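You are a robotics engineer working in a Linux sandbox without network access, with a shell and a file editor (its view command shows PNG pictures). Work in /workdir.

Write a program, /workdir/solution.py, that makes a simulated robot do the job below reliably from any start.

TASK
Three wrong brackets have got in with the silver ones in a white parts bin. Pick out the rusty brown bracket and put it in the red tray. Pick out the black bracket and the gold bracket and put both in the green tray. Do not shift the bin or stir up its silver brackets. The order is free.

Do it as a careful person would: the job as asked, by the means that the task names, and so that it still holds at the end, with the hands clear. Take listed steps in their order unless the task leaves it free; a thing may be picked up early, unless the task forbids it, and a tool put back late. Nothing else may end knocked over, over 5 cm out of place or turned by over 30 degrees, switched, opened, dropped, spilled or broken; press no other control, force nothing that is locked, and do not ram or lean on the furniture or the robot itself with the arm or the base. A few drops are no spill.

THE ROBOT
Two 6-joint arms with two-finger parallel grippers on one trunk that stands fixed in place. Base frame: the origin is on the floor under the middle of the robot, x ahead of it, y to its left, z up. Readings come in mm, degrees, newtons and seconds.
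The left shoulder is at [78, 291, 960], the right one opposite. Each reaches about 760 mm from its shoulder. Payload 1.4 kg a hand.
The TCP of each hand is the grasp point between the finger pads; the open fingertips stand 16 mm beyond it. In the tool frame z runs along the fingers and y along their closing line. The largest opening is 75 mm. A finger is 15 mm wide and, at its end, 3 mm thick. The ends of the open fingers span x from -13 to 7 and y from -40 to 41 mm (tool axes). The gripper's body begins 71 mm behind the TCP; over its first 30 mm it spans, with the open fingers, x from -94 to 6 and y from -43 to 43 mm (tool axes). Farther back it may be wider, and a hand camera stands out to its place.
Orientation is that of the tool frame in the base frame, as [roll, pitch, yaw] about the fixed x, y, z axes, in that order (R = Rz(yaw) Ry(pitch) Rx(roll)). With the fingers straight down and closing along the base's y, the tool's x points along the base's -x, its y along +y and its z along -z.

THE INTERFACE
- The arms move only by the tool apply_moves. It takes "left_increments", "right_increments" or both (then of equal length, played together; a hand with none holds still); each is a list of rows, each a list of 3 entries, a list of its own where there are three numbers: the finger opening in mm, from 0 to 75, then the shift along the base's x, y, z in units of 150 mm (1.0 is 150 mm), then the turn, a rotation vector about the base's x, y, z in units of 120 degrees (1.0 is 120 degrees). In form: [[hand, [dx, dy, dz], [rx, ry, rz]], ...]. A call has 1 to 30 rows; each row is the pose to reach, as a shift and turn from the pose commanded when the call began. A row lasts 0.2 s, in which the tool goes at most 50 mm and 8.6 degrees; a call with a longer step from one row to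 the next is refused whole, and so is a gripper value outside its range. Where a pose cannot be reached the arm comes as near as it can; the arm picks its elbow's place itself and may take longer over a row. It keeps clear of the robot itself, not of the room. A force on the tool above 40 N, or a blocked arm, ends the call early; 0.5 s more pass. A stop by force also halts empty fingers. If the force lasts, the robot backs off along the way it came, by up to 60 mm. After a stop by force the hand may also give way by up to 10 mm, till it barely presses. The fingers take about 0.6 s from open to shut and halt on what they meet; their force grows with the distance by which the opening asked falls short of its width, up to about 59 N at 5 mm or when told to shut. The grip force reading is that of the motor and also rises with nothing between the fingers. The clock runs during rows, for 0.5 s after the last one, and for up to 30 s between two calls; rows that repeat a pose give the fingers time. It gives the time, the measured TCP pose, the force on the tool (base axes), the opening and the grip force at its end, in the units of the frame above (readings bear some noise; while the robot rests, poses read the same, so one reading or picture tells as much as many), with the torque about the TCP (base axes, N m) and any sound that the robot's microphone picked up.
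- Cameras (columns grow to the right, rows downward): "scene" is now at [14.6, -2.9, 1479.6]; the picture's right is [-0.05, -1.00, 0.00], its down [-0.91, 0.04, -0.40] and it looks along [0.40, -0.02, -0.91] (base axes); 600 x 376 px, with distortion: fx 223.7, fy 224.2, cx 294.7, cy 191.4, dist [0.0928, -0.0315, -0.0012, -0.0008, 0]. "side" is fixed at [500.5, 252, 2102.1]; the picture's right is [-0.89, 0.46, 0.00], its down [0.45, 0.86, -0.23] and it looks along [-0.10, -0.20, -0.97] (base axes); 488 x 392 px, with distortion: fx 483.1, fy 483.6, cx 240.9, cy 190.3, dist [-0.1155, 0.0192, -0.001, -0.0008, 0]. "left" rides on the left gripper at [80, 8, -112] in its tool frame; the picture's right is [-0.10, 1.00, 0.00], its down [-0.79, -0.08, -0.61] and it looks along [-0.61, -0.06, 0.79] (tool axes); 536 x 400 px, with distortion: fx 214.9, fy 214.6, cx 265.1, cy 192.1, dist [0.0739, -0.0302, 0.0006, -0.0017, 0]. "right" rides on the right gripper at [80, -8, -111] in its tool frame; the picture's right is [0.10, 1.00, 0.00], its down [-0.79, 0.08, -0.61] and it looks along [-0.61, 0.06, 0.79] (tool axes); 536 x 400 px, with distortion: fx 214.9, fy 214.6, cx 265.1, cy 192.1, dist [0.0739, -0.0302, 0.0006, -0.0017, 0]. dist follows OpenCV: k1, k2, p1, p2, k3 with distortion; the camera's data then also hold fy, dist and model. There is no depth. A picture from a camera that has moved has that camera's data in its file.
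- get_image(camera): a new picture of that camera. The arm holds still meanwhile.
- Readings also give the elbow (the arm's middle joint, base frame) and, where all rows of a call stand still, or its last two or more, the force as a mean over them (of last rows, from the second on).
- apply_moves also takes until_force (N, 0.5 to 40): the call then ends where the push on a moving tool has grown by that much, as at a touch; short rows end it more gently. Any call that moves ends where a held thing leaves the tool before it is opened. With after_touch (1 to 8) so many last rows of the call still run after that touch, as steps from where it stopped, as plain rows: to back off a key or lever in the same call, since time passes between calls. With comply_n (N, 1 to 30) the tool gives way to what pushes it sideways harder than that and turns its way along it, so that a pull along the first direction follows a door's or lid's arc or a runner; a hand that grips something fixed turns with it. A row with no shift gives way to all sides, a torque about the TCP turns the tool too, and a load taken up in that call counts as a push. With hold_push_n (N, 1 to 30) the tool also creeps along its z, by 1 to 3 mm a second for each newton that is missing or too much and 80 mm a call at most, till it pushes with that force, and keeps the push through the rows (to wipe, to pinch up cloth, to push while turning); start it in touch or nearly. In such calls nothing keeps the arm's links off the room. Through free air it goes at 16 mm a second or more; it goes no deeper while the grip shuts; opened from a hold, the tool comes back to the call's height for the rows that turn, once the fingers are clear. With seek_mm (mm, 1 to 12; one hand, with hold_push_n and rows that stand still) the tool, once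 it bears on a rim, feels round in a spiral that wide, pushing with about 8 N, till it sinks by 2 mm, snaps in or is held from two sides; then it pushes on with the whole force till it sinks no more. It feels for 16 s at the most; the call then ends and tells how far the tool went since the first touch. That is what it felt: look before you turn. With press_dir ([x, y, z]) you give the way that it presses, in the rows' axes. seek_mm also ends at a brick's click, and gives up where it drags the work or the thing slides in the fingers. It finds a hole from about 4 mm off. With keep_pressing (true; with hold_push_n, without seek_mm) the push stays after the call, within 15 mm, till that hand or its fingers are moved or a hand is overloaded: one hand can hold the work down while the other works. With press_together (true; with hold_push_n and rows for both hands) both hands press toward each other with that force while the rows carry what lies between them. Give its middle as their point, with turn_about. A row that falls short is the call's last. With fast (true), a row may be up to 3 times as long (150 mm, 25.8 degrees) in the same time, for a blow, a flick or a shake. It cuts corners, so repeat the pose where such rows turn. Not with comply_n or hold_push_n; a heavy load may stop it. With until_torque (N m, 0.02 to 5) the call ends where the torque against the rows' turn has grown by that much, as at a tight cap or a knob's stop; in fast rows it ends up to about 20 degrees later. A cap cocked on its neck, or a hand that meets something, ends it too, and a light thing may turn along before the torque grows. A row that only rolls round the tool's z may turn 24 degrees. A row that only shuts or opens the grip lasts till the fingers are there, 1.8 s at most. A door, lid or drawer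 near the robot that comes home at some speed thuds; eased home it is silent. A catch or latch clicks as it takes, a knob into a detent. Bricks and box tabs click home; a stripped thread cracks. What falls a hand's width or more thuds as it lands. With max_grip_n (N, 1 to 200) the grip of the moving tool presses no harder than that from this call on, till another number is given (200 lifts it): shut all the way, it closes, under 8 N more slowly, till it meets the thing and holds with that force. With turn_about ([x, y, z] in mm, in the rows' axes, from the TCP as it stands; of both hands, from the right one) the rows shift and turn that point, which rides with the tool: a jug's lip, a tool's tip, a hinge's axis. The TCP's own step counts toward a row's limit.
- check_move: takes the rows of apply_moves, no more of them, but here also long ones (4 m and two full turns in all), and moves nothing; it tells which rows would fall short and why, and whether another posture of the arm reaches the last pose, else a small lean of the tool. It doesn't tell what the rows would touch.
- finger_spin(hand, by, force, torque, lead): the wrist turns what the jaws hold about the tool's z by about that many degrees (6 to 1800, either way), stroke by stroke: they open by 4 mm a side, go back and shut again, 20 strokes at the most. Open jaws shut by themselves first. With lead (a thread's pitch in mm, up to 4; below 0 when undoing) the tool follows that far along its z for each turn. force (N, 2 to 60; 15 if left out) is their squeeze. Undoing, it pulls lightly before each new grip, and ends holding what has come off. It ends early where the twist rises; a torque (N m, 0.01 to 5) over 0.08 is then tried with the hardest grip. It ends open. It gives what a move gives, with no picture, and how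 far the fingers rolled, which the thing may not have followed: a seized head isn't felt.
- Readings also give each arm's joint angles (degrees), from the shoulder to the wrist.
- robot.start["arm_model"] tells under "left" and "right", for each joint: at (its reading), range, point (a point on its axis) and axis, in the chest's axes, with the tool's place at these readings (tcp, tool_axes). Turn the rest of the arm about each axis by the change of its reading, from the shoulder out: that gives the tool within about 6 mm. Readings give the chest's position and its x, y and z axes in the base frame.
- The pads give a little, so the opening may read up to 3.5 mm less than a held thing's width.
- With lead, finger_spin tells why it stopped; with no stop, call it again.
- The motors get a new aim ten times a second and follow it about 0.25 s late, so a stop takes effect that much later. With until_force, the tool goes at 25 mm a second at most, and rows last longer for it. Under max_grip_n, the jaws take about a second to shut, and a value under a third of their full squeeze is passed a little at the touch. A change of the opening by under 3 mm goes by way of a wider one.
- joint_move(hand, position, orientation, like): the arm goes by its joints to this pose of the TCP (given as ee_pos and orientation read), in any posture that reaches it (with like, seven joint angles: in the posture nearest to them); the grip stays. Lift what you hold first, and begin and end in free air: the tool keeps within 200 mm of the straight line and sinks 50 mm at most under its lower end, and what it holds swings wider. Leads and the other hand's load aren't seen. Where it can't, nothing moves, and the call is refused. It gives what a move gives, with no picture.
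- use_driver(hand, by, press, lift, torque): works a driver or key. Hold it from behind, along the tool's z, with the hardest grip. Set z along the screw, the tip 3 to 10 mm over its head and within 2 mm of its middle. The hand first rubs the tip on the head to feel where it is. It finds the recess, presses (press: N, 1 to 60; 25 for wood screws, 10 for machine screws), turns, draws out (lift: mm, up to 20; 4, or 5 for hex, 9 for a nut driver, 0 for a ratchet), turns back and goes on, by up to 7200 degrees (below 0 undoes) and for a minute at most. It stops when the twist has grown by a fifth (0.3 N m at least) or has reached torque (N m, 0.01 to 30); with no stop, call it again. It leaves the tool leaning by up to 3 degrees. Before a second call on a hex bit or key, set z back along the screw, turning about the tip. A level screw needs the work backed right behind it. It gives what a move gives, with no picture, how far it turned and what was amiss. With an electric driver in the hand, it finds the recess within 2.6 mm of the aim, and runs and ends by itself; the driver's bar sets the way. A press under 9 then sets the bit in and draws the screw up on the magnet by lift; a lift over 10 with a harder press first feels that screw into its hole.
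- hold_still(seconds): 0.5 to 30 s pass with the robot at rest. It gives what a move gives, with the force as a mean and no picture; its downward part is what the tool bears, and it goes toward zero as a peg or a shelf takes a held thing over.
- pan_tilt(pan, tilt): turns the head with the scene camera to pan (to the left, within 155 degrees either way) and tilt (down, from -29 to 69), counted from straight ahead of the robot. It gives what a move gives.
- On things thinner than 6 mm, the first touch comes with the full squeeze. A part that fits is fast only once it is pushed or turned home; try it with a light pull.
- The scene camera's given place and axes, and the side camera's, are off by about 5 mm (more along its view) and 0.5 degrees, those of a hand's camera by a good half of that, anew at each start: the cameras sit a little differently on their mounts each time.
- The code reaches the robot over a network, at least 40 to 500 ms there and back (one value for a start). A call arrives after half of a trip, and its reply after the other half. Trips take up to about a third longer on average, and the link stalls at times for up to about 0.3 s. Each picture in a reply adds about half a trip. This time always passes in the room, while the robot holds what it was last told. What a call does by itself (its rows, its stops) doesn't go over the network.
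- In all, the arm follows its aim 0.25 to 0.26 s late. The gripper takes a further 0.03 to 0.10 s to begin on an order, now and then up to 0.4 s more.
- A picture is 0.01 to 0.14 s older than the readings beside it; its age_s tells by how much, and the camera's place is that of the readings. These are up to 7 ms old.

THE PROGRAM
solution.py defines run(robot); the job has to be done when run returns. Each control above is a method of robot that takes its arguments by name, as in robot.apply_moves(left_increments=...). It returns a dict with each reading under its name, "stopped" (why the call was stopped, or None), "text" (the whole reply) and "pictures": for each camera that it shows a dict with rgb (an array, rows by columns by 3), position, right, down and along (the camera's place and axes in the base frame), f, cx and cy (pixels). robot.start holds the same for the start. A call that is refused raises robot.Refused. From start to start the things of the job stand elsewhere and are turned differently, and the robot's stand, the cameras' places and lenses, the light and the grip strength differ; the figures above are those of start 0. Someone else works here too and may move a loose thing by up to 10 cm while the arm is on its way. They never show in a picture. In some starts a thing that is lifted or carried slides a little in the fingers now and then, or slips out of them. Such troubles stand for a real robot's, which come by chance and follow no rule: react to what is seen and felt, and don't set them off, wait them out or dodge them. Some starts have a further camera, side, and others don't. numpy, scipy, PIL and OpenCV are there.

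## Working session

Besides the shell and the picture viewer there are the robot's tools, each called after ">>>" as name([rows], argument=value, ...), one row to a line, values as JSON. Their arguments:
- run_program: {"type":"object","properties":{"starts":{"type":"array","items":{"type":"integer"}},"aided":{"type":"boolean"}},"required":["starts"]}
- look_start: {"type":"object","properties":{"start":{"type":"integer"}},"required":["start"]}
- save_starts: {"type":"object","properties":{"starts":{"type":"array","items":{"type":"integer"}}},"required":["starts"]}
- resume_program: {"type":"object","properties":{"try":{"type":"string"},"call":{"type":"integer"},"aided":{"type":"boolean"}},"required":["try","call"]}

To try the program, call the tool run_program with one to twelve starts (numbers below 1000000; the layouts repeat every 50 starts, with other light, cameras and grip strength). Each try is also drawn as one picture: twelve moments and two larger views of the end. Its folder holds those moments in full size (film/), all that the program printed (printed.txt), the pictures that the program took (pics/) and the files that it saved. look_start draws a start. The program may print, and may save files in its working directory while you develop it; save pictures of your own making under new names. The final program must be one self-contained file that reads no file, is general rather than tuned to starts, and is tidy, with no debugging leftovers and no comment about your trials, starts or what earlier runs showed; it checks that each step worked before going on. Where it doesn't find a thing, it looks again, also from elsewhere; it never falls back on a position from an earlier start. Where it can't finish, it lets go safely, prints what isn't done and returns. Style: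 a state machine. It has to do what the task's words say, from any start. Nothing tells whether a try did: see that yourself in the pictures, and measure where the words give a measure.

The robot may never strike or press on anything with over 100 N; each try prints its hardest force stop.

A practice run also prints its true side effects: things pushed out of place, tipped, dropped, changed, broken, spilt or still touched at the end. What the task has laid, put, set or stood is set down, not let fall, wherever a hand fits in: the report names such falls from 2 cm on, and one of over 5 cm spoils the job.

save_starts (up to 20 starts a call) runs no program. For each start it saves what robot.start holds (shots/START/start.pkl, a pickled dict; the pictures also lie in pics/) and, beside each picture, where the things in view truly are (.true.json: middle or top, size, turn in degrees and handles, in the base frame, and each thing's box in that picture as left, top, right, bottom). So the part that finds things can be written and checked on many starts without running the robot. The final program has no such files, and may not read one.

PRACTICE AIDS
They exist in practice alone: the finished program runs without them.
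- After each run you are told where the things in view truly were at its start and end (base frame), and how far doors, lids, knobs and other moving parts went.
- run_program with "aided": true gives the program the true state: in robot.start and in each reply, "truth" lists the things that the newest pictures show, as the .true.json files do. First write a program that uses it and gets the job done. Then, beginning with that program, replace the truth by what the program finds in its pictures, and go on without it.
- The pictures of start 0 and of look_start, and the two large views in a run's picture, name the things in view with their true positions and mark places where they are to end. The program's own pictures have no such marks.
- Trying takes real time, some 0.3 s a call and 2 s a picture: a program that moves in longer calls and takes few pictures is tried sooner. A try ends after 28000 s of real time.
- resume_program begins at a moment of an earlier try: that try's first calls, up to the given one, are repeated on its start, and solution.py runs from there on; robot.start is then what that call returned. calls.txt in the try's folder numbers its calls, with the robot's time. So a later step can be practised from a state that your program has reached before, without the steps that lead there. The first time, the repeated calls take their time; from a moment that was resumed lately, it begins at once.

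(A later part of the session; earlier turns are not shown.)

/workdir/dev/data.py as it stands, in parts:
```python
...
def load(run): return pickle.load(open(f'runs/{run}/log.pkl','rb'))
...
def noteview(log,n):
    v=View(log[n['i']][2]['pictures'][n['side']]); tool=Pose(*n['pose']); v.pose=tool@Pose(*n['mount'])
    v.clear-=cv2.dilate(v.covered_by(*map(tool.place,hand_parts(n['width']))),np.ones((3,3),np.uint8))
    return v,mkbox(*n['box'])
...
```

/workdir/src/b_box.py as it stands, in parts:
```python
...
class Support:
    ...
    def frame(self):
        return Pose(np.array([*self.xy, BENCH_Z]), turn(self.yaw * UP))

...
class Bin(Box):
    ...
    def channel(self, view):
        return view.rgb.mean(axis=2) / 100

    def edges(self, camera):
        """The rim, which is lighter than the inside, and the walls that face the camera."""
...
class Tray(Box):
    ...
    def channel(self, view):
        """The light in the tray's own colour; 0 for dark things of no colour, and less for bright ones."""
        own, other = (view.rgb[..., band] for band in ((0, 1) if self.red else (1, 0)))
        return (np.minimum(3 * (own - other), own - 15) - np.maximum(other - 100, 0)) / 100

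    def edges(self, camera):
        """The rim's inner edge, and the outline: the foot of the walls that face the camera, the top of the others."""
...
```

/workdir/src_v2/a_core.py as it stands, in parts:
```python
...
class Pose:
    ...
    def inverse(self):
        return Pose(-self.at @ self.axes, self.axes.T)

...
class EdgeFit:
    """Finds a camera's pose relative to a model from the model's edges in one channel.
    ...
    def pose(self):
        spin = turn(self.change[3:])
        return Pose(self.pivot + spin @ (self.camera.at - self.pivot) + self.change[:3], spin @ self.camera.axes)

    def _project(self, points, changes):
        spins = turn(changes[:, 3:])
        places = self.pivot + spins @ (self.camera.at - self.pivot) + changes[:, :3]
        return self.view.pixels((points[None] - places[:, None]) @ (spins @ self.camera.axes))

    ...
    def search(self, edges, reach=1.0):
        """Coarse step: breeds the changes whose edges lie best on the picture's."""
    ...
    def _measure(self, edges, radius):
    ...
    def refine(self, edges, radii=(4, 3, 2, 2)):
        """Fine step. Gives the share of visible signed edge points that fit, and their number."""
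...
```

```bash
cd /workdir && cat src/e_job.py; cat dev/wrap.py dev/mk.sh
```

```text
# ---------------------------------------------------------------- plans

@dataclass
class Reach:
    """A way to bring the fingertips down on a spot."""
    spot: Spot
    yaw: float          # of the hand, from the spot's
    lean: float
    opening: float

    def pose(self, gap):
        return self.spot.frame @ tip_pose(gap * UP - 2 * heading(self.yaw), tool_axes(self.yaw, self.lean))

    @property
    def overhead(self):
        return TRAVEL_Z - self.spot.frame.at[2]

    def option(self, cost, obstacles, load=np.empty((0, 3))):
        """This reach as an option for Arm.cheapest, the dearer the nearer it comes to an obstacle."""
        points = self.pose(0).place(np.vstack([hand_points(self.opening), load]))
        room = min(obstacle.clearance(points) for obstacle in obstacles)
        if room < -3:
            return []
        return [(cost + 3 * max(5 - room, 0) + 0.5 * max(15 - room, 0), [self.pose(self.overhead), self.pose(0)], self)]


@dataclass
class Lead:
    """Points on a support, in its axes, where a bracket has yet to be looked for."""
    support: Support
    points: np.ndarray
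    looks: int = 3
    close: bool = False     # they surround a bracket that was seen in part


def in_plain_view(points, camera, boxes):
    """Which points a hand's camera shows on the near side of its fingers."""
    x, y, z = camera.local(points).T
    plain = (np.abs(x) < 0.9 * z) & (-0.8 * z < y) & (y < -0.1 * z)
    return plain & ~np.any([box.hides(points, camera.at) for box in boxes], axis=0)


def lookout_options(arm, lead, boxes, eyes):
    """Poses of the hand from which to view a lead, the cheaper the more they show and the farther from earlier eyes."""
    points = lead.support.frame.place(lead.points)
    middle = points.mean(axis=0)
    options = []
    for swing, lean, extra, aim in product((0, -30, 30), (5, 15, 25, 35), (0, 40, 80), (6, 14, 22)):
        yaw = bearing(middle - arm.base) + swing
        pose = tip_pose((TRAVEL_Z + extra) * UP, tool_axes(yaw, lean))
        eye = pose.place(arm.mount.at)
        back = (eye[2] - middle[2]) * np.tan(np.radians(lean + aim))
        pose = pose.shifted((middle - back * heading(yaw) - eye) * [1, 1, 0])
        camera = pose @ arm.mount
        shown = in_plain_view(points, camera, boxes).mean()
        stale = sum(ramp(np.linalg.norm(camera.at - earlier), 60, 15) for earlier in eyes)
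        cost = 40 * (1 - shown) + 12 * stale + 0.04 * extra + 0.02 * abs(swing) + 0.1 * abs(lean - 15)
        if shown > 0.2:
            options.append((cost, [pose], pose))
    return options


def grip_options(bracket, obstacles):
    """Grips across the bracket or, at a price, on its ends; one that failed costs more."""
    options = []
    for yaw, slack, lean in product((0, 90, 180, 270), (11, 7), range(6, 43, 3)):
        endwise = yaw % 180 != 0
        reach = Reach(bracket.spot, yaw, lean, (34 if endwise else 14) + slack)
        pose = reach.pose(0)
        failures = sum(distance(pose.at, failed.at) < 12 and abs(pose.axes[:, 1] @ failed.axes[:, 1]) > 0.8
                       for failed in bracket.failed_grips)
        options += reach.option(12 * endwise + 8 * (slack < 11) + 0.2 * abs(lean - 15) + 8 * failures, obstacles)
    return options


def set_down_options(arm, support, obstacles, load, grip, leave_room):
    """Ways to set a load down on a support, if possible with the lean at which it was gripped."""
    radial = bearing(support.frame.at - arm.base) - support.yaw
    options = []
    for x, y, swing, lean in product((-22, 0, 22), (-6, 0, 6), (0, -20, 20, -40, 40), range(6, 43, 6)):
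        reach = Reach(Spot(support, np.array([x, y], float), radial + swing), 0, lean, grip.opening)
        cost = 0.2 * abs(lean - grip.lean) + 0.04 * abs(swing) + 0.1 * np.hypot(x, y) + 20 * (leave_room and x == 0)
        options += reach.option(cost, obstacles, load)
    return options


# ---------------------------------------------------------------- the job

class State(Enum):
    SURVEY = auto()         # find the bin and the trays
    CHOOSE = auto()         # the next bracket, and the arm for it
    LOOK_OUT = auto()       # bring the camera to where the bracket may be
    INSPECT = auto()        # is it there? In its tray, it is done
    APPROACH = auto()
    DESCEND = auto()
    GRIP = auto()
    CARRY = auto()
    LOWER = auto()
    RELEASE = auto()
    RECOVER = auto()        # after a setback
    FINISH = auto()
    END = auto()


class Job:
    PATIENCE = 8            # setbacks with one bracket till it is given up

    def __init__(self, robot):
        self.robot = robot
        self.arms = [Arm(robot, side) for side in ("left", "right")]
        self.bin, red, green = Bin("bin"), Tray("red"), Tray("green")
        self.all_boxes = [self.bin, red, green]
        self.brackets = [Bracket(colour, Spot(self.bin, np.zeros(2), 0.0), tray)
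                         for colour, tray in (("rusty", red), ("gold", green), ("black", green))]
        self.bracket, self.arm = self.brackets[0], self.arms[0]
        self.leads = []
        self.eyes = []          # where the camera has been in this search
        self.reach = None       # the one under way
        self.held_by = None     # the reach by which the bracket in the hand was gripped ...
        self.load = None        # ... and that bracket's outline, tool axes

    def run(self):
        state = State.SURVEY
        while state is not State.END:
            try:
                state = getattr(self, state.name.lower())()
            except (Setback, self.robot.Refused) as trouble:
                self.bracket.troubles.append(str(trouble))
                stuck = len(self.bracket.troubles) > 2 * self.PATIENCE
                state = State.FINISH if stuck else State.RECOVER

    @property
    def boxes(self):
        """Those that have been found."""
        return [box for box in self.all_boxes if box.xy is not None]

    def obstacles(self):
        return self.boxes + [other.spot for other in self.brackets if other.done]

    def worth_trying(self, bracket):
        return not bracket.done and len(bracket.troubles) <= self.PATIENCE and bracket.tray.xy is not None

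    # Finding things

    def overviews(self):
        """Views of the bench, from ever other places."""
        first_pan = self.robot.start["head pan, tilt"][0]
        for swing, pan in ((45, first_pan), (0, first_pan + 40), (85, first_pan - 40)):
            for arm in self.arms:
                arm.park(swing)
            self.robot.pan_tilt(pan=pan, tilt=58)
            for camera in ("scene", "side"):
                if camera in self.robot.start["pictures"]:
                    yield View(self.robot.get_image(camera=camera)["pictures"][camera])
            for arm in self.arms:
                yield arm.look()

    def survey(self):
        points = grid(range(-100, 800, SEEK_STEP), range(-900, 900, SEEK_STEP), [0])[:, :2]
        nearest = np.min([distance(points, arm.base) for arm in self.arms], axis=0)
        points = points[(150 < nearest) & (nearest < REACH) & (distance(points, [0, 0]) > TRUNK)]
        for view in self.overviews():
            for box in self.all_boxes:
                if box.certainty < 1:
                    box.seek(view, points)
            if all(box.certainty >= 1 for box in self.all_boxes):
                break
        if self.bin.xy is None:
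            return State.FINISH
        for box in self.boxes:
            box.certainty = 1.0
        return State.CARRY if self.arm.holding else State.CHOOSE

    def see(self, support):
        """A picture from the hand, with the arm's pose corrected by the support or by a box near it."""
        view = self.arm.look()
        if isinstance(support, Patch):
            box = min(self.boxes, key=lambda each: distance(each.xy, self.arm.tip))
            if in_plain_view(box.frame.place(corners(*box.OUTER, box.HEIGHT)), view.pose, []).sum() > 2:
                self.arm.locate(view, box)
        elif not self.arm.locate(view, support):
            support.certainty = 0.0 if self.arm.is_high else 1.0
            raise Setback(f"the {support.name} was not where it had been seen")
        return view

    def begin_search(self):
        """Lists where to look for the bracket: where it was left, twice, and then what is near."""
        left_on, middle = self.bracket.left_at.support, self.bracket.left_at.frame.at[:2]
        patches = [Patch(middle + shift[:2], self.boxes) for shift in grid(*[(0, -140, 140)] * 2, [0])]
        near = [each for each in self.boxes + patches if distance(each.xy, middle) < 220 and each is not left_on]
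        near.sort(key=lambda each: distance(each.xy, middle) - each.FLOOR[0])
        leads = [Lead(each, each.floor_points()) for each in [left_on, left_on] + near]
        self.leads, self.eyes = [lead for lead in leads if len(lead.points) > 5], []

    def choose(self):
        for bracket in filter(self.worth_trying, self.brackets):
            ends = np.array([bracket.spot.frame.at[:2], bracket.tray.xy])
            arms = [arm for arm in self.arms if arm not in bracket.unfit_arms and distance(ends[0], arm.base) < REACH]
            if arms:
                self.bracket, self.arm = bracket, min(arms, key=lambda arm: distance(ends, arm.base).max())
                for arm in self.arms:
                    if arm is not self.arm:
                        arm.park()
                self.begin_search()
                return State.LOOK_OUT
        return State.FINISH

    def give_way(self, reason):
        """Leaves the bracket to the other arm."""
        self.bracket.unfit_arms.append(self.arm)
        raise Setback(f"the {self.arm.side} arm {reason}")

    def look_out(self):
        while self.leads:
            pose = self.arm.cheapest(lookout_options(self.arm, self.leads[0], self.boxes, self.eyes))
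            if pose is not None:
                self.eyes.append(pose.place(self.arm.mount.at))
                self.arm.travel(pose, WIDE_OPEN)
                return State.INSPECT
            self.leads.pop(0)
        self.give_way("didn't find it")

    def inspect(self):
        bracket, lead = self.bracket, self.leads.pop(0)
        view = self.see(lead.support)
        found = bracket.sight(view, lead.support)
        if found is None:
            unseen = ~in_plain_view(lead.support.frame.place(lead.points), view.pose, self.boxes)
            if unseen.sum() > 2 and lead.looks > 1:
                self.leads.insert(0, Lead(lead.support, lead.points[unseen], lead.looks - 1))
            return State.LOOK_OUT
        bracket.spot = Spot(lead.support, found.xy, found.yaw)
        if lead.support is bracket.tray and bracket.may_stay:
            bracket.done = True
            return State.CHOOSE
        if found.whole or lead.close:
            return State.APPROACH
        surround = lead.support.frame.local(bracket.spot.frame.place(ring(28, 12, 2, 5)))
        self.leads.insert(0, Lead(lead.support, surround, 1, close=True))
        return State.LOOK_OUT

    # Going to a spot

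    def miss(self, gap):
        return np.linalg.norm(self.arm.tip - self.reach.pose(gap).place(TIP))

    def follow(self, view):
        """Makes sure that the bracket still lies at its spot, and refines that; lengthwise only if all of it shows."""
        spot = self.bracket.spot
        window = spot.support.window(view) * view.clear
        if sample(window, view.project(spot.frame.place(Bracket.OUTLINE + 4 * UP))[None]).mean() < 0.6:
            return
        found = self.bracket.sight(view, spot.support, near=spot)
        if found is None:
            raise Setback("it was not where it had been seen")
        turned = wrap(found.yaw - spot.yaw, 180)
        across = heading(spot.yaw + 90)[:2]
        shift = found.xy - spot.xy if found.whole else across * (across @ (found.xy - spot.xy))
        if abs(turned) > 20 or (not found.whole and np.linalg.norm(shift) > 6):
            raise Setback("it had moved")
        spot.xy, spot.yaw = spot.xy + shift, spot.yaw + turned

    def go_over(self, options):
        """Brings the hand over the spot of the best reach, planning anew where the picture shows it elsewhere."""
        for _ in range(4):
            self.reach = reach = self.arm.cheapest(options())
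            if reach is None:
                return False
            self.arm.travel(reach.pose(reach.overhead), None if self.arm.holding else reach.opening)
            view = self.see(reach.spot.support)
            if not self.arm.holding:
                self.follow(view)
            if self.miss(reach.overhead) < 14:
                return True
        raise Setback("the hand didn't get over its goal")

    def steer(self, gap, tolerance):
        """Brings the fingertips to a gap over the spot, looking after each move."""
        for _ in range(3):
            self.arm.move(self.reach.pose(gap), np.clip(gap / 2, 6, 16))
            view = self.see(self.reach.spot.support)
            if gap > 10 and not self.arm.holding:
                self.follow(view)
            if self.miss(gap) < tolerance:
                return
            if self.miss(gap) > 4 * tolerance:
                break
        raise Setback("the hand didn't get down to its goal")

    # Picking up

    def approach(self):
        bracket = self.bracket
        bracket.may_stay = bracket.spot.support is bracket.tray     # it fell in: one try to set it down properly
        if not self.go_over(lambda: grip_options(bracket, self.obstacles())):
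            if bracket.may_stay:
                return State.CHOOSE
            self.give_way("can't grip it")
        return State.DESCEND

    def descend(self):
        self.steer(32, 6)
        self.steer(13, 3)
        self.bracket.failed_grips.append(self.reach.pose(0))
        if isinstance(self.reach.spot.support, Patch):
            self.arm.move(self.reach.pose(-2 - 2 * len(self.bracket.failed_grips)), 5)      # no box tells the height
        else:
            self.steer(0, 3.5)
        return State.GRIP

    def grip(self):
        arm, reach = self.arm, self.reach
        self.held_by = reach
        self.load = reach.pose(0).local(reach.spot.frame.place(Bracket.OUTLINE))
        arm.grip(0)
        if not reach.opening - 20 < arm.width < reach.opening - 5:
            arm.grip(reach.opening)
            raise Setback("the grip missed")
        self.bracket.failed_grips.clear()
        self.bracket.may_stay = False
        arm.lift()
        return State.CARRY

    # Setting down

    def check_hold(self):
        if not self.arm.holding:
            raise Setback("it slipped out of the fingers")

    def carry(self):
        def toward(support):
            more = any(other.tray is support and other is not self.bracket for other in waiting)
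            return self.go_over(
                lambda: set_down_options(self.arm, support, self.obstacles(), self.load, self.held_by, more))

        self.check_hold()
        waiting = list(filter(self.worth_trying, self.brackets))
        if not (self.bracket in waiting and toward(self.bracket.tray)):
            self.bracket.unfit_arms.append(self.arm)
            before_bin = self.bin.xy - 120 * heading(bearing(self.bin.xy))[:2]
            if not toward(Patch(before_bin, self.boxes)):
                raise Setback("there was no place to set it down")
        return State.LOWER

    def lower(self):
        lowest = (self.reach.pose(0).place(self.load)[:, 2] - self.reach.spot.frame.at[2]).min()
        self.check_hold()
        self.steer(36, 6)
        self.steer(14 - lowest, 4)
        self.arm.move(self.reach.pose(2.5 - lowest), 5)
        self.check_hold()
        return State.RELEASE

    def release(self):
        bracket, spot = self.bracket, self.reach.spot
        bracket.spot = bracket.left_at = spot
        bracket.may_stay = True
        self.arm.grip(self.arm.width + 9)
        self.arm.lift()
        if spot.support is not bracket.tray:
            return State.CHOOSE
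        self.begin_search()
        return State.INSPECT

    # Troubles and the end

    def recover(self):
        arm = self.arm
        arm.grip(arm.opening)
        if arm.opening == 0 and not arm.holding:
            below = [box for box in self.boxes if (np.abs(box.frame.local(arm.tip)[:2]) < box.OUTER).all()]
            support = below[0] if below else Patch(arm.tip[:2], self.boxes)
            self.bracket.spot = self.bracket.left_at = Spot(support, support.frame.local(arm.tip)[:2], 0.0)
            arm.opening = self.held_by.opening
        arm.lift()
        if any(box.certainty < 1 for box in self.boxes) or self.bin.xy is None:
            return State.SURVEY
        return State.CARRY if arm.holding else State.CHOOSE

    def finish(self):
        for arm in self.arms:
            try:
                arm.park()
            except (Setback, self.robot.Refused) as trouble:
                print(f"The {arm.side} hand is not drawn back: {trouble}")
        for box in self.all_boxes:
            if box.xy is None:
                print(f"The {box.name} was not found.")
        for bracket in self.brackets:
            if not bracket.done:
                print(f"Not done: the {bracket.colour} bracket is not known to be in the {bracket.tray.name}.",
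                      *bracket.troubles[-1:])
        return State.END


def run(robot):
    Job(robot).run()

# ======== development wrapper
import pickle as _pk, time as _tm, traceback as _tb
_run = run
NOTES = []; TRACE = []
def say(*a):
    TRACE.append('%3d ' % (len(REC.log) - 1) + ' '.join(str(x) for x in a))
class _Rec:
    def __init__(s, r): s._r = r; s.start = r.start; s.Refused = r.Refused; s.log = [('start', {}, r.start)]; s.hook = None
    def __getattr__(s, n):
        f = getattr(s._r, n)
        def g(**k):
            if s.hook: k = s.hook(n, k) or k
            try: o = f(**k)
            except s.Refused as e:
                say('REFUSED', n, e); raise
            s.log.append((n, k, o))
            if n == 'check_move' and 'every row is in reach' not in o['text']: say('   check:', o['text'][:150].replace('\n', ' '))
            elif o.get('stopped') or 'out of reach' in o['text']: say('   STOP', o.get('stopped'), [l for l in o['text'].split('\n') if not l.startswith(('left_', 'right_', 'clock', 'chest', 'head'))])
            elif 'sound' in o['text'] or 'heard' in o['text']: say('   SOUND', [l for l in o['text'].split('\n') if 'sound' in l or 'heard' in l])
            return o
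        return g
def _spy(cls, name, after):
    f = getattr(cls, name)
    def g(self, *a, **k):
        o = f(self, *a, **k); after(self, o, *a, **k); return o
    setattr(cls, name, g)
_r1 = lambda v: np.round(v, 1).tolist()
def _state(name):
    f = getattr(Job, name)
    def g(self):
        globals()['JOB'] = self
        say(name.upper(), self.bracket.colour, self.arm.side, 'w', self.arm.width)
        try: return f(self)
        except (Setback, self.robot.Refused) as e:
            say('SETBACK', e); print('SETBACK', len(REC.log), name, self.bracket.colour, e); raise
    setattr(Job, name, g)
for _s in State:
    if _s is not State.END: _state(_s.name.lower())
_FITS = []
_spy(Arm, '_fit', lambda s, o, *a: _FITS.append(round(float(o[0]), 2)))
def _loc(a, ok, view, box):
    say('   locate', box.name, ok, _FITS[:], 'box', _r1(box.xy), _r1(box.yaw), 'tip', _r1(box.frame.local(a.tip) - box.FLOOR_Z * UP), 'lvl', _r1(turn_of(a.level)[:2]), _r1(a.rise), 'J', _r1(a.angles), 'F', a.reply[a.side + '_contact_force'])
    NOTES.append(dict(tag=JOB.bracket.colour, i=len(REC.log) - 1, side=a.side, pose=(a.pose.at, a.pose.axes), mount=(a.mount.at, a.mount.axes), width=a.width, ok=ok, box=(box.name, box.xy, box.yaw), fits=_FITS[:], holding=a.holding))
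    _FITS.clear()
_spy(Arm, 'locate', _loc)
_spy(Arm, '_calibrate', lambda a, o, v: say('   calib', a.side, a.calibrated, _r1(a.mount.at)))
def _sight(b, o, view, support, near=None):
    say('   sight', b.colour, support.name, near is not None, o and (round(float(o.contrast), 2), bool(o.whole), _r1(o.xy), _r1(o.yaw)))
    SIGHTS.append(dict(i=len(REC.log) - 1, colour=b.colour, support=(support.name, support.xy, support.yaw), pose=(view.pose.at, view.pose.axes), side=JOB.arm.side, tool=(JOB.arm.pose.at, JOB.arm.pose.axes), width=JOB.arm.width, near=near and (near.xy, near.yaw), found=o and (o.contrast, o.whole, o.xy, o.yaw), done=[k.colour for k in JOB.brackets if k.done], boxes=[(x.name, x.xy, x.yaw) for x in JOB.boxes]))
SIGHTS = []
_spy(Bracket, 'sight', _sight)
_spy(Box, 'seek', lambda b, o, *a: say('   seek', b.name, round(b.certainty, 2), b.xy is not None and _r1(b.xy), _r1(b.yaw)))
def _plan(a, o, options):
    if isinstance(o, Reach): say('   plan', len(options), 'cost', [round(float(c), 1) for c, _, p in options if p is o], o.spot.support.name, _r1(o.spot.xy), _r1(o.spot.yaw), 'yaw', o.yaw, 'lean', o.lean, 'open', o.opening)
    elif o is None: say('   plan NONE', len(options))
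    else: say('   look', len(options), 'cost', [round(float(c), 1) for c, _, p in options if p is o], _r1(o.place(TIP)), 'lean', _r1(np.degrees(np.arccos(-o.axes[2, 2]))))
_spy(Arm, 'cheapest', _plan)
def _slim(r):
    return r
def run(robot):
    rec = _Rec(robot); globals()['REC'] = rec; t = _tm.process_time()
    if 'HOOK' in globals(): rec.hook = HOOK
    try: _run(rec)
    except Exception:
        say(_tb.format_exc()); raise
    finally:
        open('trace.txt', 'w').write('\n'.join(TRACE) + '\n')
        _pk.dump((rec.log, NOTES, SIGHTS), open('log.pkl', 'wb'))
        print('calls', len(rec.log), 'cpu', round(_tm.process_time() - t), 'done', [b.done for b in JOB.brackets])
cd /workdir; cat src/[a-e]_*.py dev/wrap.py $@ > solution.py; python -c "import ast;ast.parse(open('solution.py').read())"
```

```bash
cd /workdir && cat dev/rep.py dev/t28.py dev/data.py; ls runs
```

```text
# replay of seek + locate over logged runs: python dev/rep.py run [run..]  (V=1 prints each)
from data import *
import os,data
class R:
    Refused=Exception
def replay(run,verbose=False,only=None,limit=140):
    log,N,S=load(run); r=R(); r.start=log[0][2]; job=Job(r)
    points = grid(range(-100, 800, SEEK_STEP), range(-900, 900, SEEK_STEP), [0])[:, :2]
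    nearest = np.min([distance(points, arm.base) for arm in job.arms], axis=0)
    points = points[(150 < nearest) & (nearest < REACH) & (distance(points, [0, 0]) > 250)]
    cache=f'/tmp/seek_{run}.pkl'
    if not os.path.exists(cache):
        for n,k,o in log[:N[0]['i']]:
            if n=='get_image' and k['camera'] in('scene','side'):
                for b in job.all_boxes:
                    if b.certainty<1: b.seek(View(o['pictures'][k['camera']]),points)
        pickle.dump([(b.xy,b.yaw) for b in job.all_boxes],open(cache+str(os.getpid()),'wb')); os.rename(cache+str(os.getpid()),cache)
    for b,(xy,yaw) in zip(job.all_boxes,pickle.load(open(cache,'rb'))): b.xy,b.yaw=xy,yaw
    out=[]
    fits=[]; f0=Arm._fit
    def spy(s,*a):
        o=f0(s,*a); fits.append(round(float(o[0]),2)); return o
    Arm._fit=spy
    for n in N:
        if n['i']>limit: break
        if only and only not in n['box'][0]: continue
        arm=job.arms[n['side']=='right']; arm.mount=Pose(*n['mount']); arm.calibrated=True
        arm.reply=[o for nm,k,o in log[:n['i']] if nm in('apply_moves','joint_move')][-1]
        arm.opening=0 if n['holding'] else 75
        class RR:
            def get_image(s,camera): return log[n['i']][2]
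        arm.robot=RR(); view=arm.look()
        box=[b for b in job.all_boxes if b.name==n['box'][0]][0]
        fits.clear(); t=time.process_time(); ok=arm.locate(view,box); t=time.process_time()-t
        tip=box.frame.local(arm.tip)-box.FLOOR_Z*UP
        old=mkbox(*n['box']); oldtip=old.frame.local(Pose(*n['pose']).place(TIP))-box.FLOOR_Z*UP
        if abs(wrap(old.yaw-box.yaw))>45: oldtip=oldtip@turn(np.round((box.yaw-old.yaw)/90)*90*UP)
        out.append(dict(n,ok=ok,fits=fits[:],tip=tip,oldtip=oldtip,lvl=turn_of(arm.level)[:2],rise=arm.rise,pose=(arm.pose.at,arm.pose.axes),box=(box.name,box.xy,box.yaw),oldfits=n['fits']))
        odd=not ok or max(fits)<0.85 or np.abs(tip-oldtip).max()>3
        if verbose or odd: print(run,n['i'],n['side'][0],box.name,ok,fits,'old',n['fits'],'box',box.xy,round(box.yaw,1),'tip',tip,'d',tip-oldtip,'lvl',out[-1]['lvl'],round(arm.rise,1),'%.1fs'%t,flush=True)
    Arm._fit=f0
    pickle.dump(out,open(f'/tmp/rep{os.environ.get("TAG","")}_{run}.pkl','wb'))
    for nm in ('bin','red','green'):
        s=[max(o['fits']) for o in out if nm in o['box'][0]]
        if s: print('   ==',run,nm,len(s),'mean %.2f min %.2f'%(np.mean(s),min(s)),flush=True)
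if __name__=='__main__':
    for run in sys.argv[1:]: replay(run,bool(os.environ.get('V')),os.environ.get('ONLY'))
from data import *
ims=[]
for a in sys.argv[1:]:
    run,i=a.split(':'); log,N,S=load(run); n=[n for n in N if n['i']==int(i)][0]; v,b=noteview(log,n)
    tool=b.frame.inverse()@Pose(*n['pose']); mount=Pose(*n['mount'])
    fit = EdgeFit(v, b.channel(v), tool @ mount, tool.at, np.array([9, 9, 5, 2.5, 2.5, 3.5]), b.LEAST_STEP)
    fit.search(b.edges(fit.pose())[::2]); print(fit.change); fit.refine(b.edges(fit.pose()), (4, 3)); print(fit.change,fit.refine(b.edges(fit.pose()), (2, 2)),fit.change)
    v.pose=b.frame@fit.pose(); im,c=drawfit(v,b,3); ims.append(crop(im,c-[0,100],950,800))
tile(ims,2,'dev/m2.png')
import pickle,sys,glob,time
exec(''.join(open(f).read() for f in sorted(glob.glob('src/[a-e]_*.py'))))
np.set_printoptions(suppress=True,precision=1,linewidth=200)
def load(run): return pickle.load(open(f'runs/{run}/log.pkl','rb'))
def mkbox(name,xy,yaw,boxes=()):
    b=Bin('bin') if name=='bin' else Patch(xy,[mkbox(*x) for x in boxes]) if name=='bench' else Tray('green' if name in('pass tray','green tray') else 'red')
    b.xy,b.yaw=xy,yaw; return b
def noteview(log,n):
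    v=View(log[n['i']][2]['pictures'][n['side']]); tool=Pose(*n['pose']); v.pose=tool@Pose(*n['mount'])
    v.clear-=cv2.dilate(v.covered_by(*map(tool.place,hand_parts(n['width']))),np.ones((3,3),np.uint8))
    return v,mkbox(*n['box'])
def sightview(log,s):
    v=View(log[s['i']][2]['pictures'][s['side']]); tool=Pose(*s['tool']); v.pose=Pose(*s['pose'])
    v.clear-=cv2.dilate(v.covered_by(*map(tool.place,hand_parts(s['width']))),np.ones((3,3),np.uint8))
    return v,mkbox(*s['support'],s['boxes'])
NAMES={'rusty':'rusty bracket','gold':'yellow zinc bracket','black':'black bracket'}
def tile(ims,w,path='dev/m.png'):
    ims=list(ims)
    while len(ims)%w: ims.append(ims[0]*0)
    cv2.imwrite(path,np.vstack([np.hstack(ims[i:i+w]) for i in range(0,len(ims),w)]))
def big(v,k=3,gain=1.0): return cv2.resize(np.clip(v.rgb[...,::-1]*gain,0,255).astype(np.uint8),None,fx=k,fy=k,interpolation=cv2.INTER_CUBIC)
def dots(im,px,k,col,r=1):
    for p in px: cv2.circle(im,tuple(np.round((p+0.5)*k-0.5).astype(int).tolist()),r,col,-1)
def crop(im,c,w,h):
    x=int(np.clip(c[0]-w/2,0,im.shape[1]-w)); y=int(np.clip(c[1]-h/2,0,im.shape[0]-h)); return im[y:y+h,x:x+w].copy()
def drawfit(v,b,k=3):
    cam=b.frame.inverse()@v.pose; f=EdgeFit(v,b.channel(v),cam,cam.at,[1e-3]*6,b.LEAST_STEP); e=b.edges(cam)
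    marks,normals,vis,found=f._measure(e,2); px=v.pixels(cam.local(e[:,:3])); miss=np.abs(((px-marks)*normals).sum(1))
    im=big(v,k,1.3); good=found&(miss<1)
    dots(im,px[good],k,(0,255,0)); dots(im,px[vis&~good&(e[:,6]!=0)],k,(0,0,255),2); dots(im,px[vis&~good&(e[:,6]==0)],k,(255,255,0))
    return im,px.mean(0)*k
004_start0
005_start0
005_start4
006_start11
006_start6
006_start9
007_start0
008_start1
008_start10
008_start15
008_start2
008_start27
008_start28
008_start3
008_start39
008_start5
008_start8
009_start10
010_start10
011_start10
012_start0
012_start10
012_start28
013_start51
013_start52
013_start55
013_start65
013_start74
013_start89
014_start100
014_start103
014_start104
014_start106
014_start107
014_start109
014_start112
014_start113
014_start114
014_start116
014_start124
014_start139
```

```bash
cd /workdir && cat > dev/t30.py <<'EOF'
from data import *
for a in sys.argv[1:]:
    run,i=a.split(':'); log,N,S=load(run); n=[n for n in N if n['i']==int(i)][0]; v,b=noteview(log,n)
    tool=b.frame.inverse()@Pose(*n['pose']); mount=Pose(*n['mount'])
    spread=np.array([9, 9, 5, 2.5, 2.5, 3.5])
    res=[]
    rng=np.random.default_rng(1)
    for k in range(14):
        fit = EdgeFit(v, b.channel(v), tool @ mount, tool.at, spread, b.LEAST_STEP)
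        fit.change=rng.normal(size=6)*spread*0.5*(k>0)
        fit.search(b.edges(fit.pose())[::2]); c0=fit.change.copy(); fit.refine(b.edges(fit.pose()), (4, 3)); r=fit.refine(b.edges(fit.pose()), (2, 2))
        print(a,k,c0,'->',fit.change,'%.2f %d'%r)
EOF
export PYTHONPATH=$PYTHONPATH:dev; python dev/t30.py 014_start100:63 014_start112:13
```

```text
014_start100:63 0 [ 0.2  4.1  0.2 -1.  -0.7 -0.2] -> [ 0.4  0.6 -0.8  0.4 -0.5  0. ] 0.53 40
014_start100:63 1 [ 2.1  3.5  1.2 -0.2  1.1 -0.4] -> [ 0.4  0.6 -0.8  0.4 -0.5  0. ] 0.53 40
014_start100:63 2 [ 0.8  4.7  0.8 -1.1 -0.1 -0.4] -> [ 0.4  0.6 -0.8  0.4 -0.5  0. ] 0.53 40
014_start100:63 3 [ 0.8  3.9  0.5 -1.1 -0.5  0.5] -> [ 0.4  0.6 -0.8  0.4 -0.5 -0. ] 0.53 40
014_start100:63 4 [ 1.   3.8  0.4 -0.7  0.  -0.4] -> [ 0.4  0.6 -0.8  0.4 -0.5  0. ] 0.52 39
014_start100:63 5 [ 0.3  2.6 -0.2 -0.4 -0.7  0.2] -> [ 0.4  0.6 -0.8  0.4 -0.5  0. ] 0.53 40
014_start100:63 6 [ 0.7  1.8 -0.4  0.2 -0.3  0.1] -> [ 0.4  0.6 -0.8  0.4 -0.5  0. ] 0.52 39
014_start100:63 7 [-0.3  2.6 -0.5 -0.4 -1.   0. ] -> [ 0.4  0.6 -0.8  0.4 -0.5  0. ] 0.53 40
014_start100:63 8 [ 1.8  4.4  1.1 -1.   0.6 -0.3] -> [ 0.4  0.6 -0.8  0.4 -0.5  0. ] 0.52 39
014_start100:63 9 [1.8 2.1 0.3 0.2 0.3 0.3] -> [ 0.4  0.6 -0.8  0.4 -0.5 -0. ] 0.53 40
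014_start100:63 10 [ 0.8  2.8  0.4 -0.4 -0.1 -0.1] -> [ 0.4  0.6 -0.8  0.4 -0.5  0. ] 0.52 39
014_start100:63 11 [ 0.5  1.6 -0.2  0.3 -0.5  0.3] -> [ 0.4  0.6 -0.8  0.5 -0.5 -0. ] 0.53 40
014_start100:63 12 [ 1.5  3.   0.8 -0.2  0.5 -0.2] -> [ 0.4  0.6 -0.8  0.4 -0.5  0. ] 0.53 40
014_start100:63 13 [ 0.7  2.5 -0.7 -0.9 -0.5 -0. ] -> [ 0.4  0.6 -0.8  0.4 -0.5  0. ] 0.52 39
014_start112:13 0 [-4.7 -6.5 -0.2  0.9  0.6  1. ] -> [-4.5 -6.2  0.6  1.2  0.9  0.6] 0.49 43
014_start112:13 1 [-4.4 -6.3  0.1  0.5  1.   1. ] -> [-4.5 -6.2  0.7  1.2  1.   0.6] 0.49 43
014_start112:13 2 [-4.5 -6.7 -0.1  0.9  0.5  0.7] -> [-4.5 -6.2  0.6  1.2  0.9  0.6] 0.49 43
014_start112:13 3 [-5.  -6.3 -0.4  0.7  0.1  0.5] -> [-4.6 -6.2  0.6  1.2  0.8  0.6] 0.48 42
014_start112:13 4 [-5.4 -7.   0.1  0.9  0.4  0.7] -> [-4.5 -6.2  0.7  1.2  1.   0.6] 0.49 43
014_start112:13 5 [ -6.  -11.8  -0.1   3.2  -0.2   0.9] -> [ -7.4 -11.4  -2.5   3.1  -2.1   0.6] 0.53 55
014_start112:13 6 [ -5.5 -11.2   0.9   2.2   0.4   0.9] -> [ -4.7 -12.1   1.4   3.4   0.5   0.5] 0.42 42
014_start112:13 7 [-4.2 -7.   0.7  0.6  1.2  1.2] -> [-4.5 -6.2  0.7  1.2  1.   0.6] 0.49 43
014_start112:13 8 [ -5.  -11.3   0.2   2.7   0.5   0.8] -> [ -7.4 -11.4  -2.4   3.1  -2.    0.6] 0.52 54
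014_start112:13 9 [-4.2 -6.9  0.7  0.8  1.3  1.2] -> [-4.5 -6.2  0.8  1.1  1.   0.6] 0.49 43
014_start112:13 10 [ -4.  -12.1   3.3   1.7   2.2   1.9] -> [ -4.7 -12.1   1.4   3.4   0.5   0.5] 0.43 43
014_start112:13 11 [-4.5 -6.6  0.   0.8  0.6  1. ] -> [-4.5 -6.2  0.7  1.2  1.   0.6] 0.49 43
014_start112:13 12 [ -5.7 -11.9   0.3   2.9   0.2   1.2] -> [ -4.7 -12.1   1.4   3.4   0.5   0.5] 0.43 43
014_start112:13 13 [-5.5 -6.8 -0.1  0.9  0.1  0.6] -> [-4.5 -6.2  0.7  1.2  1.   0.6] 0.49 43
```

```bash
cd /workdir && export PYTHONPATH=$PYTHONPATH:dev; python dev/t28.py 014_start100:63 014_start112:13; grep -n -B3 -A12 SETBACK runs/014_start112/trace.txt | cut -c1-220
```

```text
[ 0.2  4.1  0.2 -1.  -0.7 -0.2]
[ 0.3  0.9 -0.6  0.2 -0.7  0. ] (0.5333333333333333, 40) [ 0.4  0.6 -0.8  0.4 -0.5  0. ]
[-4.7 -6.5 -0.2  0.9  0.6  1. ]
[-5.  -6.4  1.   1.   0.8  0.6] (0.48863636363636365, 43) [-4.5 -6.2  0.6  1.2  0.9  0.6]
13- 11    look 108 cost [np.float64(1.6)] [413.1, 114.9, 888.0] lean 25.0
14- 12 INSPECT rusty right w 75.1
15- 13    locate bin False [np.float64(0.49), np.float64(0.49), np.float64(0.57), np.float64(0.05), np.float64(0.53)] box [445.4, 89.6] 4.6 tip [-30.2, 28.2, 70.1] lvl [-2.0, 4.8] -9.5 J [48.5, 48.8, 51.0, 53.7, 79.4, -2
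16: 13 SETBACK the bin was not where it had been seen
17- 13 RECOVER rusty right w 75.1
18- 14 SURVEY rusty right w 75.1
19- 18    seek bin 1.11 [453.7, 71.0] 0.3
20- 18 CHOOSE rusty right w 75.1
21- 18 LOOK_OUT rusty right w 75.1
22- 19    look 108 cost [np.float64(1.0)] [419.7, 47.4, 888.0] lean 25.0
23- 21 INSPECT rusty right w 75.1
24- 22    locate bin True [np.float64(0.49), np.float64(1.0), np.float64(1.0), np.float64(0.26)] box [445.7, 88.5] 4.4 tip [-27.2, -38.7, 69.3] lvl [-1.8, 4.9] -11.0 J [44.7, 33.5, 77.6, 38.4, 92.5, 0.8] F [-3.2, -3.8, -
25- 22    sight rusty bin False (np.float64(0.83), False, [-24.0, 26.8], 0.2)
26- 22 LOOK_OUT rusty right w 75.1
27- 23    look 108 cost [np.float64(1.6)] [413.6, 114.0, 888.0] lean 25.0
28- 24 INSPECT rusty right w 75.1
```

View /workdir/dev/m2.png

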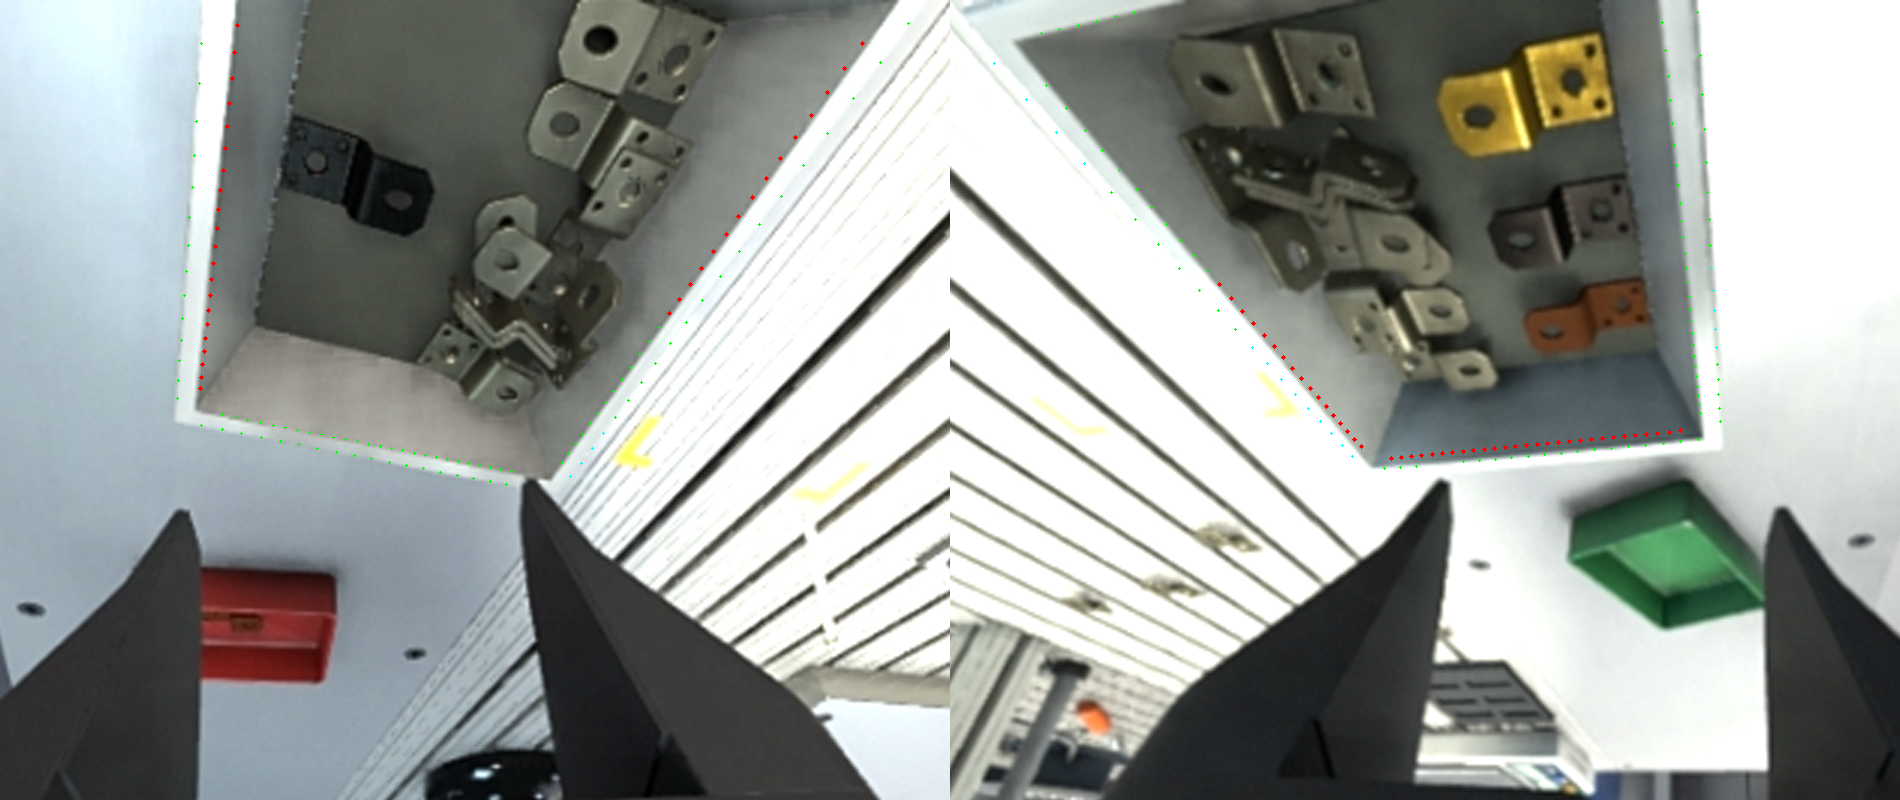

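```bash
cd /workdir && cat > dev/t30.py <<'EOF'
from data import *
for a in sys.argv[1:]:
    run,i=a.split(':'); log,N,S=load(run); n=[n for n in N if n['i']==int(i)][0]; v,b=noteview(log,n)
    tool=b.frame.inverse()@Pose(*n['pose']); mount=Pose(*n['mount'])
    spread=np.array([9, 9, 5, 2.5, 2.5, 3.5])
    def sg(e): return e[e[:,6]!=0]
    for k in range(4):
        fit = EdgeFit(v, b.channel(v), tool @ mount, tool.at, spread, b.LEAST_STEP)
        e=b.edges(fit.pose())
        fit.search((sg(e) if k&1 else e)[::2]); c0=fit.change.copy(); e=b.edges(fit.pose()); fit.refine(sg(e) if k&2 else e, (6, 4, 3)); r=fit.refine(b.edges(fit.pose()), (2, 2))
        print(a,k,c0,'->',fit.change,'%.2f %d'%r)
EOF
export PYTHONPATH=$PYTHONPATH:dev; python dev/t30.py 014_start100:63 014_start112:13
```

```text
014_start100:63 0 [ 0.2  4.1  0.2 -1.  -0.7 -0.2] -> [ 0.5  7.3  4.8 -3.8 -0.8  0.3] 0.17 13
014_start100:63 1 [ 2.1  2.3 -1.2 -0.7  0.2 -0.3] -> [ 0.6 -0.1  1.3 -1.1 -0.5  0. ] 0.04 3
014_start100:63 2 [ 0.2  4.1  0.2 -1.  -0.7 -0.2] -> [ 0.4  0.5 -0.8  0.4 -0.6  0. ] 0.55 41
014_start100:63 3 [ 2.1  2.3 -1.2 -0.7  0.2 -0.3] -> [ 0.4  0.5 -0.8  0.4 -0.6  0. ] 0.55 41
014_start112:13 0 [-4.7 -6.5 -0.2  0.9  0.6  1. ] -> [-4.5 -6.2  0.6  1.2  0.9  0.6] 0.49 43
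014_start112:13 1 [-7.1 -6.7 -3.5  1.1 -0.9  1.6] -> [-4.5 -6.2  0.7  1.2  1.   0.6] 0.49 43
014_start112:13 2 [-4.7 -6.5 -0.2  0.9  0.6  1. ] -> [-4.8 -4.  -1.6 -1.1  0.7  0.5] 1.00 85
014_start112:13 3 [-7.1 -6.7 -3.5  1.1 -0.9  1.6] -> [-4.8 -4.  -1.6 -1.1  0.7  0.5] 1.00 85
```

```bash
cd /workdir && cat > dev/t31.py <<'EOF'
from data import *
for a in sys.argv[1:]:
    run,i=a.split(':'); log,N,S=load(run); n=[n for n in N if n['i']==int(i)][0]; v,b=noteview(log,n)
    tool=b.frame.inverse()@Pose(*n['pose']); mount=Pose(*n['mount'])
    spread=np.array([9, 9, 5, 2.5, 2.5, 3.5])
    def sg(e): return e[e[:,6]!=0]
    fit = EdgeFit(v, b.channel(v), tool @ mount, tool.at, spread, b.LEAST_STEP)
    e=b.edges(fit.pose())
    fit.search(e[::2]); e=b.edges(fit.pose()); fit.refine(sg(e), (6, 4, 3)); print(fit.change, fit.pose().at)
    marks,normals,vis,found=fit._measure(e,4); px=fit._project(e[:,:3],fit.change[None])[0]
    miss=((px-marks)*normals).sum(1)
    for k in range(0,len(e),2):
        if vis[k]: print(e[k,:3],e[k,6],px[k],found[k],round(miss[k],2))
EOF
export PYTHONPATH=$PYTHONPATH:dev; python dev/t31.py 014_start100:63; grep -n -B8 -A22 SETBACK runs/014_start100/trace.txt | cut -c1-200
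```

```text
[ 1.   0.1 -2.9 -0.  -0.8  0.2] [-49.4  60.3 209.9]
[-47.8 -58.3  66. ] 1.0 [221.2 138.2] True -0.07
[-40.7 -58.3  66. ] 1.0 [229.8 140. ] True -0.15
[-33.6 -58.3  66. ] 1.0 [238.3 141.7] True 0.01
[-26.5 -58.3  66. ] 1.0 [246.7 143.3] True -0.07
[-19.5 -58.3  66. ] 1.0 [254.8 145. ] True 0.1
[-12.4 -58.3  66. ] 1.0 [262.8 146.5] True -0.02
[ -5.3 -58.3  66. ] 1.0 [270.6 148.1] True -0.07
[  1.8 -58.3  66. ] 1.0 [278.3 149.6] True -0.05
[  8.8 -58.3  66. ] 1.0 [285.9 151. ] True 0.04
[ 15.9 -58.3  66. ] 1.0 [293.3 152.5] True 0.05
[ 23.  -58.3  66. ] 1.0 [300.6 153.9] True 0.02
[ 30.1 -58.3  66. ] 1.0 [307.8 155.3] True -0.18
[ 37.2 -58.3  66. ] 1.0 [314.9 156.6] True 0.0
[-52.8 -63.5  66. ] 0.0 [214.3 141.9] True 0.35
[-41.7 -63.5  66. ] 0.0 [227.8 144.5] False 26402194.03
[-30.6 -63.5  66. ] 0.0 [240.8 147.1] True 0.68
[-19.5 -63.5  66. ] 0.0 [253.4 149.5] False 12662220.75
[ -8.3 -63.5  66. ] 0.0 [265.7 151.8] True 0.58
[  2.8 -63.5  66. ] 0.0 [277.5 154.1] True 0.52
[ 13.9 -63.5  66. ] 0.0 [289.1 156.3] True 0.11
[ 25.  -63.5  66. ] 0.0 [300.4 158.4] False 5.23
[ 36.1 -63.5  66. ] 0.0 [311.4 160.4] False 4.74
[ 54.3 -51.3  66. ] 1.0 [335.7 154.3] True -0.1
[ 54.3 -43.7  66. ] 1.0 [340.3 148. ] True 0.02
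[ 54.3 -36.1  66. ] 1.0 [345.2 141.3] True 0.04
[ 54.3 -28.5  66. ] 1.0 [350.4 134.1] True -0.0
[ 54.3 -20.9  66. ] 1.0 [356.  126.4] True -0.0
[ 54.3 -13.3  66. ] 1.0 [362.1 118.2] True -0.0
[54.3 -5.7 66. ] 1.0 [368.6 109.3] True -0.03
[54.3  1.9 66. ] 1.0 [375.7  99.6] True -0.07
[54.3  9.5 66. ] 1.0 [383.3  89.2] True -0.01
[54.3 17.1 66. ] 1.0 [391.6  77.9] True -0.02
[54.3 24.7 66. ] 1.0 [400.6  65.6] True -0.08
[54.3 32.3 66. ] 1.0 [410.4  52.2] True 0.01
[54.3 39.9 66. ] 1.0 [420.9  37.6] True -0.03
[54.3 47.5 66. ] 1.0 [432.4  21.8] True 0.04
[ 60.  -55.9  66. ] 0.0 [338.5 159. ] True -3.79
[ 60.  -44.1  66. ] 0.0 [345.7 149.5] True -3.82
[ 60.  -32.4  66. ] 0.0 [353.7 139.1] False -4.01
[ 60.  -20.6  66. ] 0.0 [362.5 127.5] False -4.32
[60.  -8.8 66. ] 0.0 [372.4 114.6] False -4.34
[60.   2.9 66. ] 0.0 [383.5 100.1] False -4.95
[60.  14.7 66. ] 0.0 [396.1  83.7] False -37616688.74
[60.  26.5 66. ] 0.0 [410.3  65. ] True -3.19
[60.  38.2 66. ] 0.0 [426.4  43.8] True -3.4
[60. 50. 66.] 0.0 [444.5  19.8] True -3.81
[-54.3  20.9  66. ] 1.0 [225.2  15.9] True -0.01
[-54.3  13.3  66. ] 1.0 [223.5  33.1] True 0.02
[-54.3   5.7  66. ] 1.0 [221.9  48.6] True -0.25
[-54.3  -1.9  66. ] 1.0 [220.5  62.7] True -0.03
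[-54.3  -9.5  66. ] 1.0 [219.3  75.5] True 0.15
[-54.3 -17.1  66. ] 1.0 [218.1  87.2] True -0.24
[-54.3 -24.7  66. ] 1.0 [217.  98.] True 0.07
[-54.3 -32.3  66. ] 1.0 [216.  107.9] True 0.0
[-54.3 -39.9  66. ] 1.0 [215. 117.] True -0.18
[-54.3 -47.5  66. ] 1.0 [214.1 125.5] True 0.01
[-60.   20.6  66. ] 0.0 [213.9  12.8] True 1.6
[-60.    8.8  66. ] 0.0 [212.2  39.1] True 1.61
[-60.   -2.9  66. ] 0.0 [210.7  61.7] True 1.91
[-60.  -14.7  66. ] 0.0 [209.4  81.2] True 1.73
[-60.  -26.5  66. ] 0.0 [208.3  98.3] True 1.52
[-60.  -38.2  66. ] 0.0 [207.2 113.2] True 1.47
[-60. -50.  66.] 0.0 [206.3 126.6] True 1.27
63- 58    look 108 cost [np.float64(0.6)] [421.6, 6.0, 888.0] lean 15.0
64- 59 INSPECT black left w 75.0
65- 60    locate bin True [np.float64(1.0)] box [445.7, 9.6] 0.0 tip [-24.2, -1.7, 70.5] lvl [3.6, 2.0] -2.5 J [39.1, 39.8, 65.8, 59.6, 98.3, 31.2] F [-4.8, 4.0, -0.9]
66- 60    sight black bin False (np.float64(0.93), False, [-25.0, -0.5], 1.3)
67- 60 LOOK_OUT black left w 75.0
68- 61    look 108 cost [np.float64(0.6)] [428.4, -29.0, 888.0] lean 15.0
69- 62 INSPECT black left w 75.0
70- 63    locate bin False [np.float64(0.51), np.float64(0.53), np.float64(0.51), np.float64(0.12), np.float64(0.62)] box [445.7, 9.6] 0.0 tip [-18.0, -39.0, 69.4] lvl [3.6, 2.0] -2.5 J [41.4, 45.8, 5
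71: 63 SETBACK the bin was not where it had been seen
72- 63 RECOVER black left w 75.0
73- 64 SURVEY black left w 75.0
74- 68    seek bin 1.11 [454.9, 24.9] 0.2
75- 68 CHOOSE black left w 75.0
76- 68 LOOK_OUT black left w 75.0
77- 69    look 108 cost [np.float64(0.6)] [463.7, 17.6, 888.0] lean 15.0
78- 71 INSPECT black left w 75.0
79- 72    locate bin True [np.float64(1.0)] box [446.7, 10.5] 0.0 tip [16.4, 5.9, 69.2] lvl [3.4, 2.5] -3.6 J [34.4, 45.8, 55.6, 61.8, 95.7, 29.3] F [2.6, -2.0, -0.6]
80- 72    sight black bin False (np.float64(0.91), True, [-25.4, 0.2], 0.7)
81- 72 APPROACH black left w 75.0
82- 73    plan 52 cost [np.float64(1.4)] bin [-25.4, 0.2] 0.7 yaw 0 lean 15 open 25
83- 75    locate bin True [np.float64(1.0)] box [446.1, 9.5] -0.1 tip [-26.8, 1.3, 66.7] lvl [3.6, 2.2] -4.0 J [38.4, 37.0, 71.0, 56.4, 98.5, 38.3] F [4.7, -3.8, 1.1]
84- 75    sight black bin True (np.float64(0.91), False, [-24.4, -0.2], 1.5)
85- 75 DESCEND black left w 24.5
86- 77    locate bin True [np.float64(0.99)] box [446.4, 9.3] -0.1 tip [-28.4, -0.3, 33.9] lvl [3.7, 1.8] -2.9 J [38.4, 38.0, 77.0, 49.3, 98.0, 39.0] F [0.4, -0.2, 1.7]
87- 77    sight black bin True (np.float64(0.95), False, [-25.2, 0.2], -3.5)
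88- 79    locate bin True [np.float64(0.98)] box [447.3, 10.4] -0.0 tip [-27.9, -0.7, 14.0] lvl [3.8, 2.1] -3.4 J [38.2, 39.1, 79.9, 44.6, 96.7, 34.1] F [0.1, -1.9, 1.6]
89- 79    sight black bin True (np.float64(0.96), False, [-25.5, -0.4], 1.7)
90- 81    locate bin True [np.float64(0.94)] box [447.5, 10.3] 0.1 tip [-27.9, 0.2, 0.3] lvl [3.6, 1.9] -3.1 J [38.2, 40.0, 81.6, 42.7, 98.0, 39.5] F [-2.2, 1.1, 1.5]
91- 81 GRIP black left w 24.5
92- 83 CARRY black left w 13.5
93- 84    plan 149 cost [np.float64(7.7)] green tray [22.0, 0.0] 67.1 yaw 0 lean 18 open 25
```

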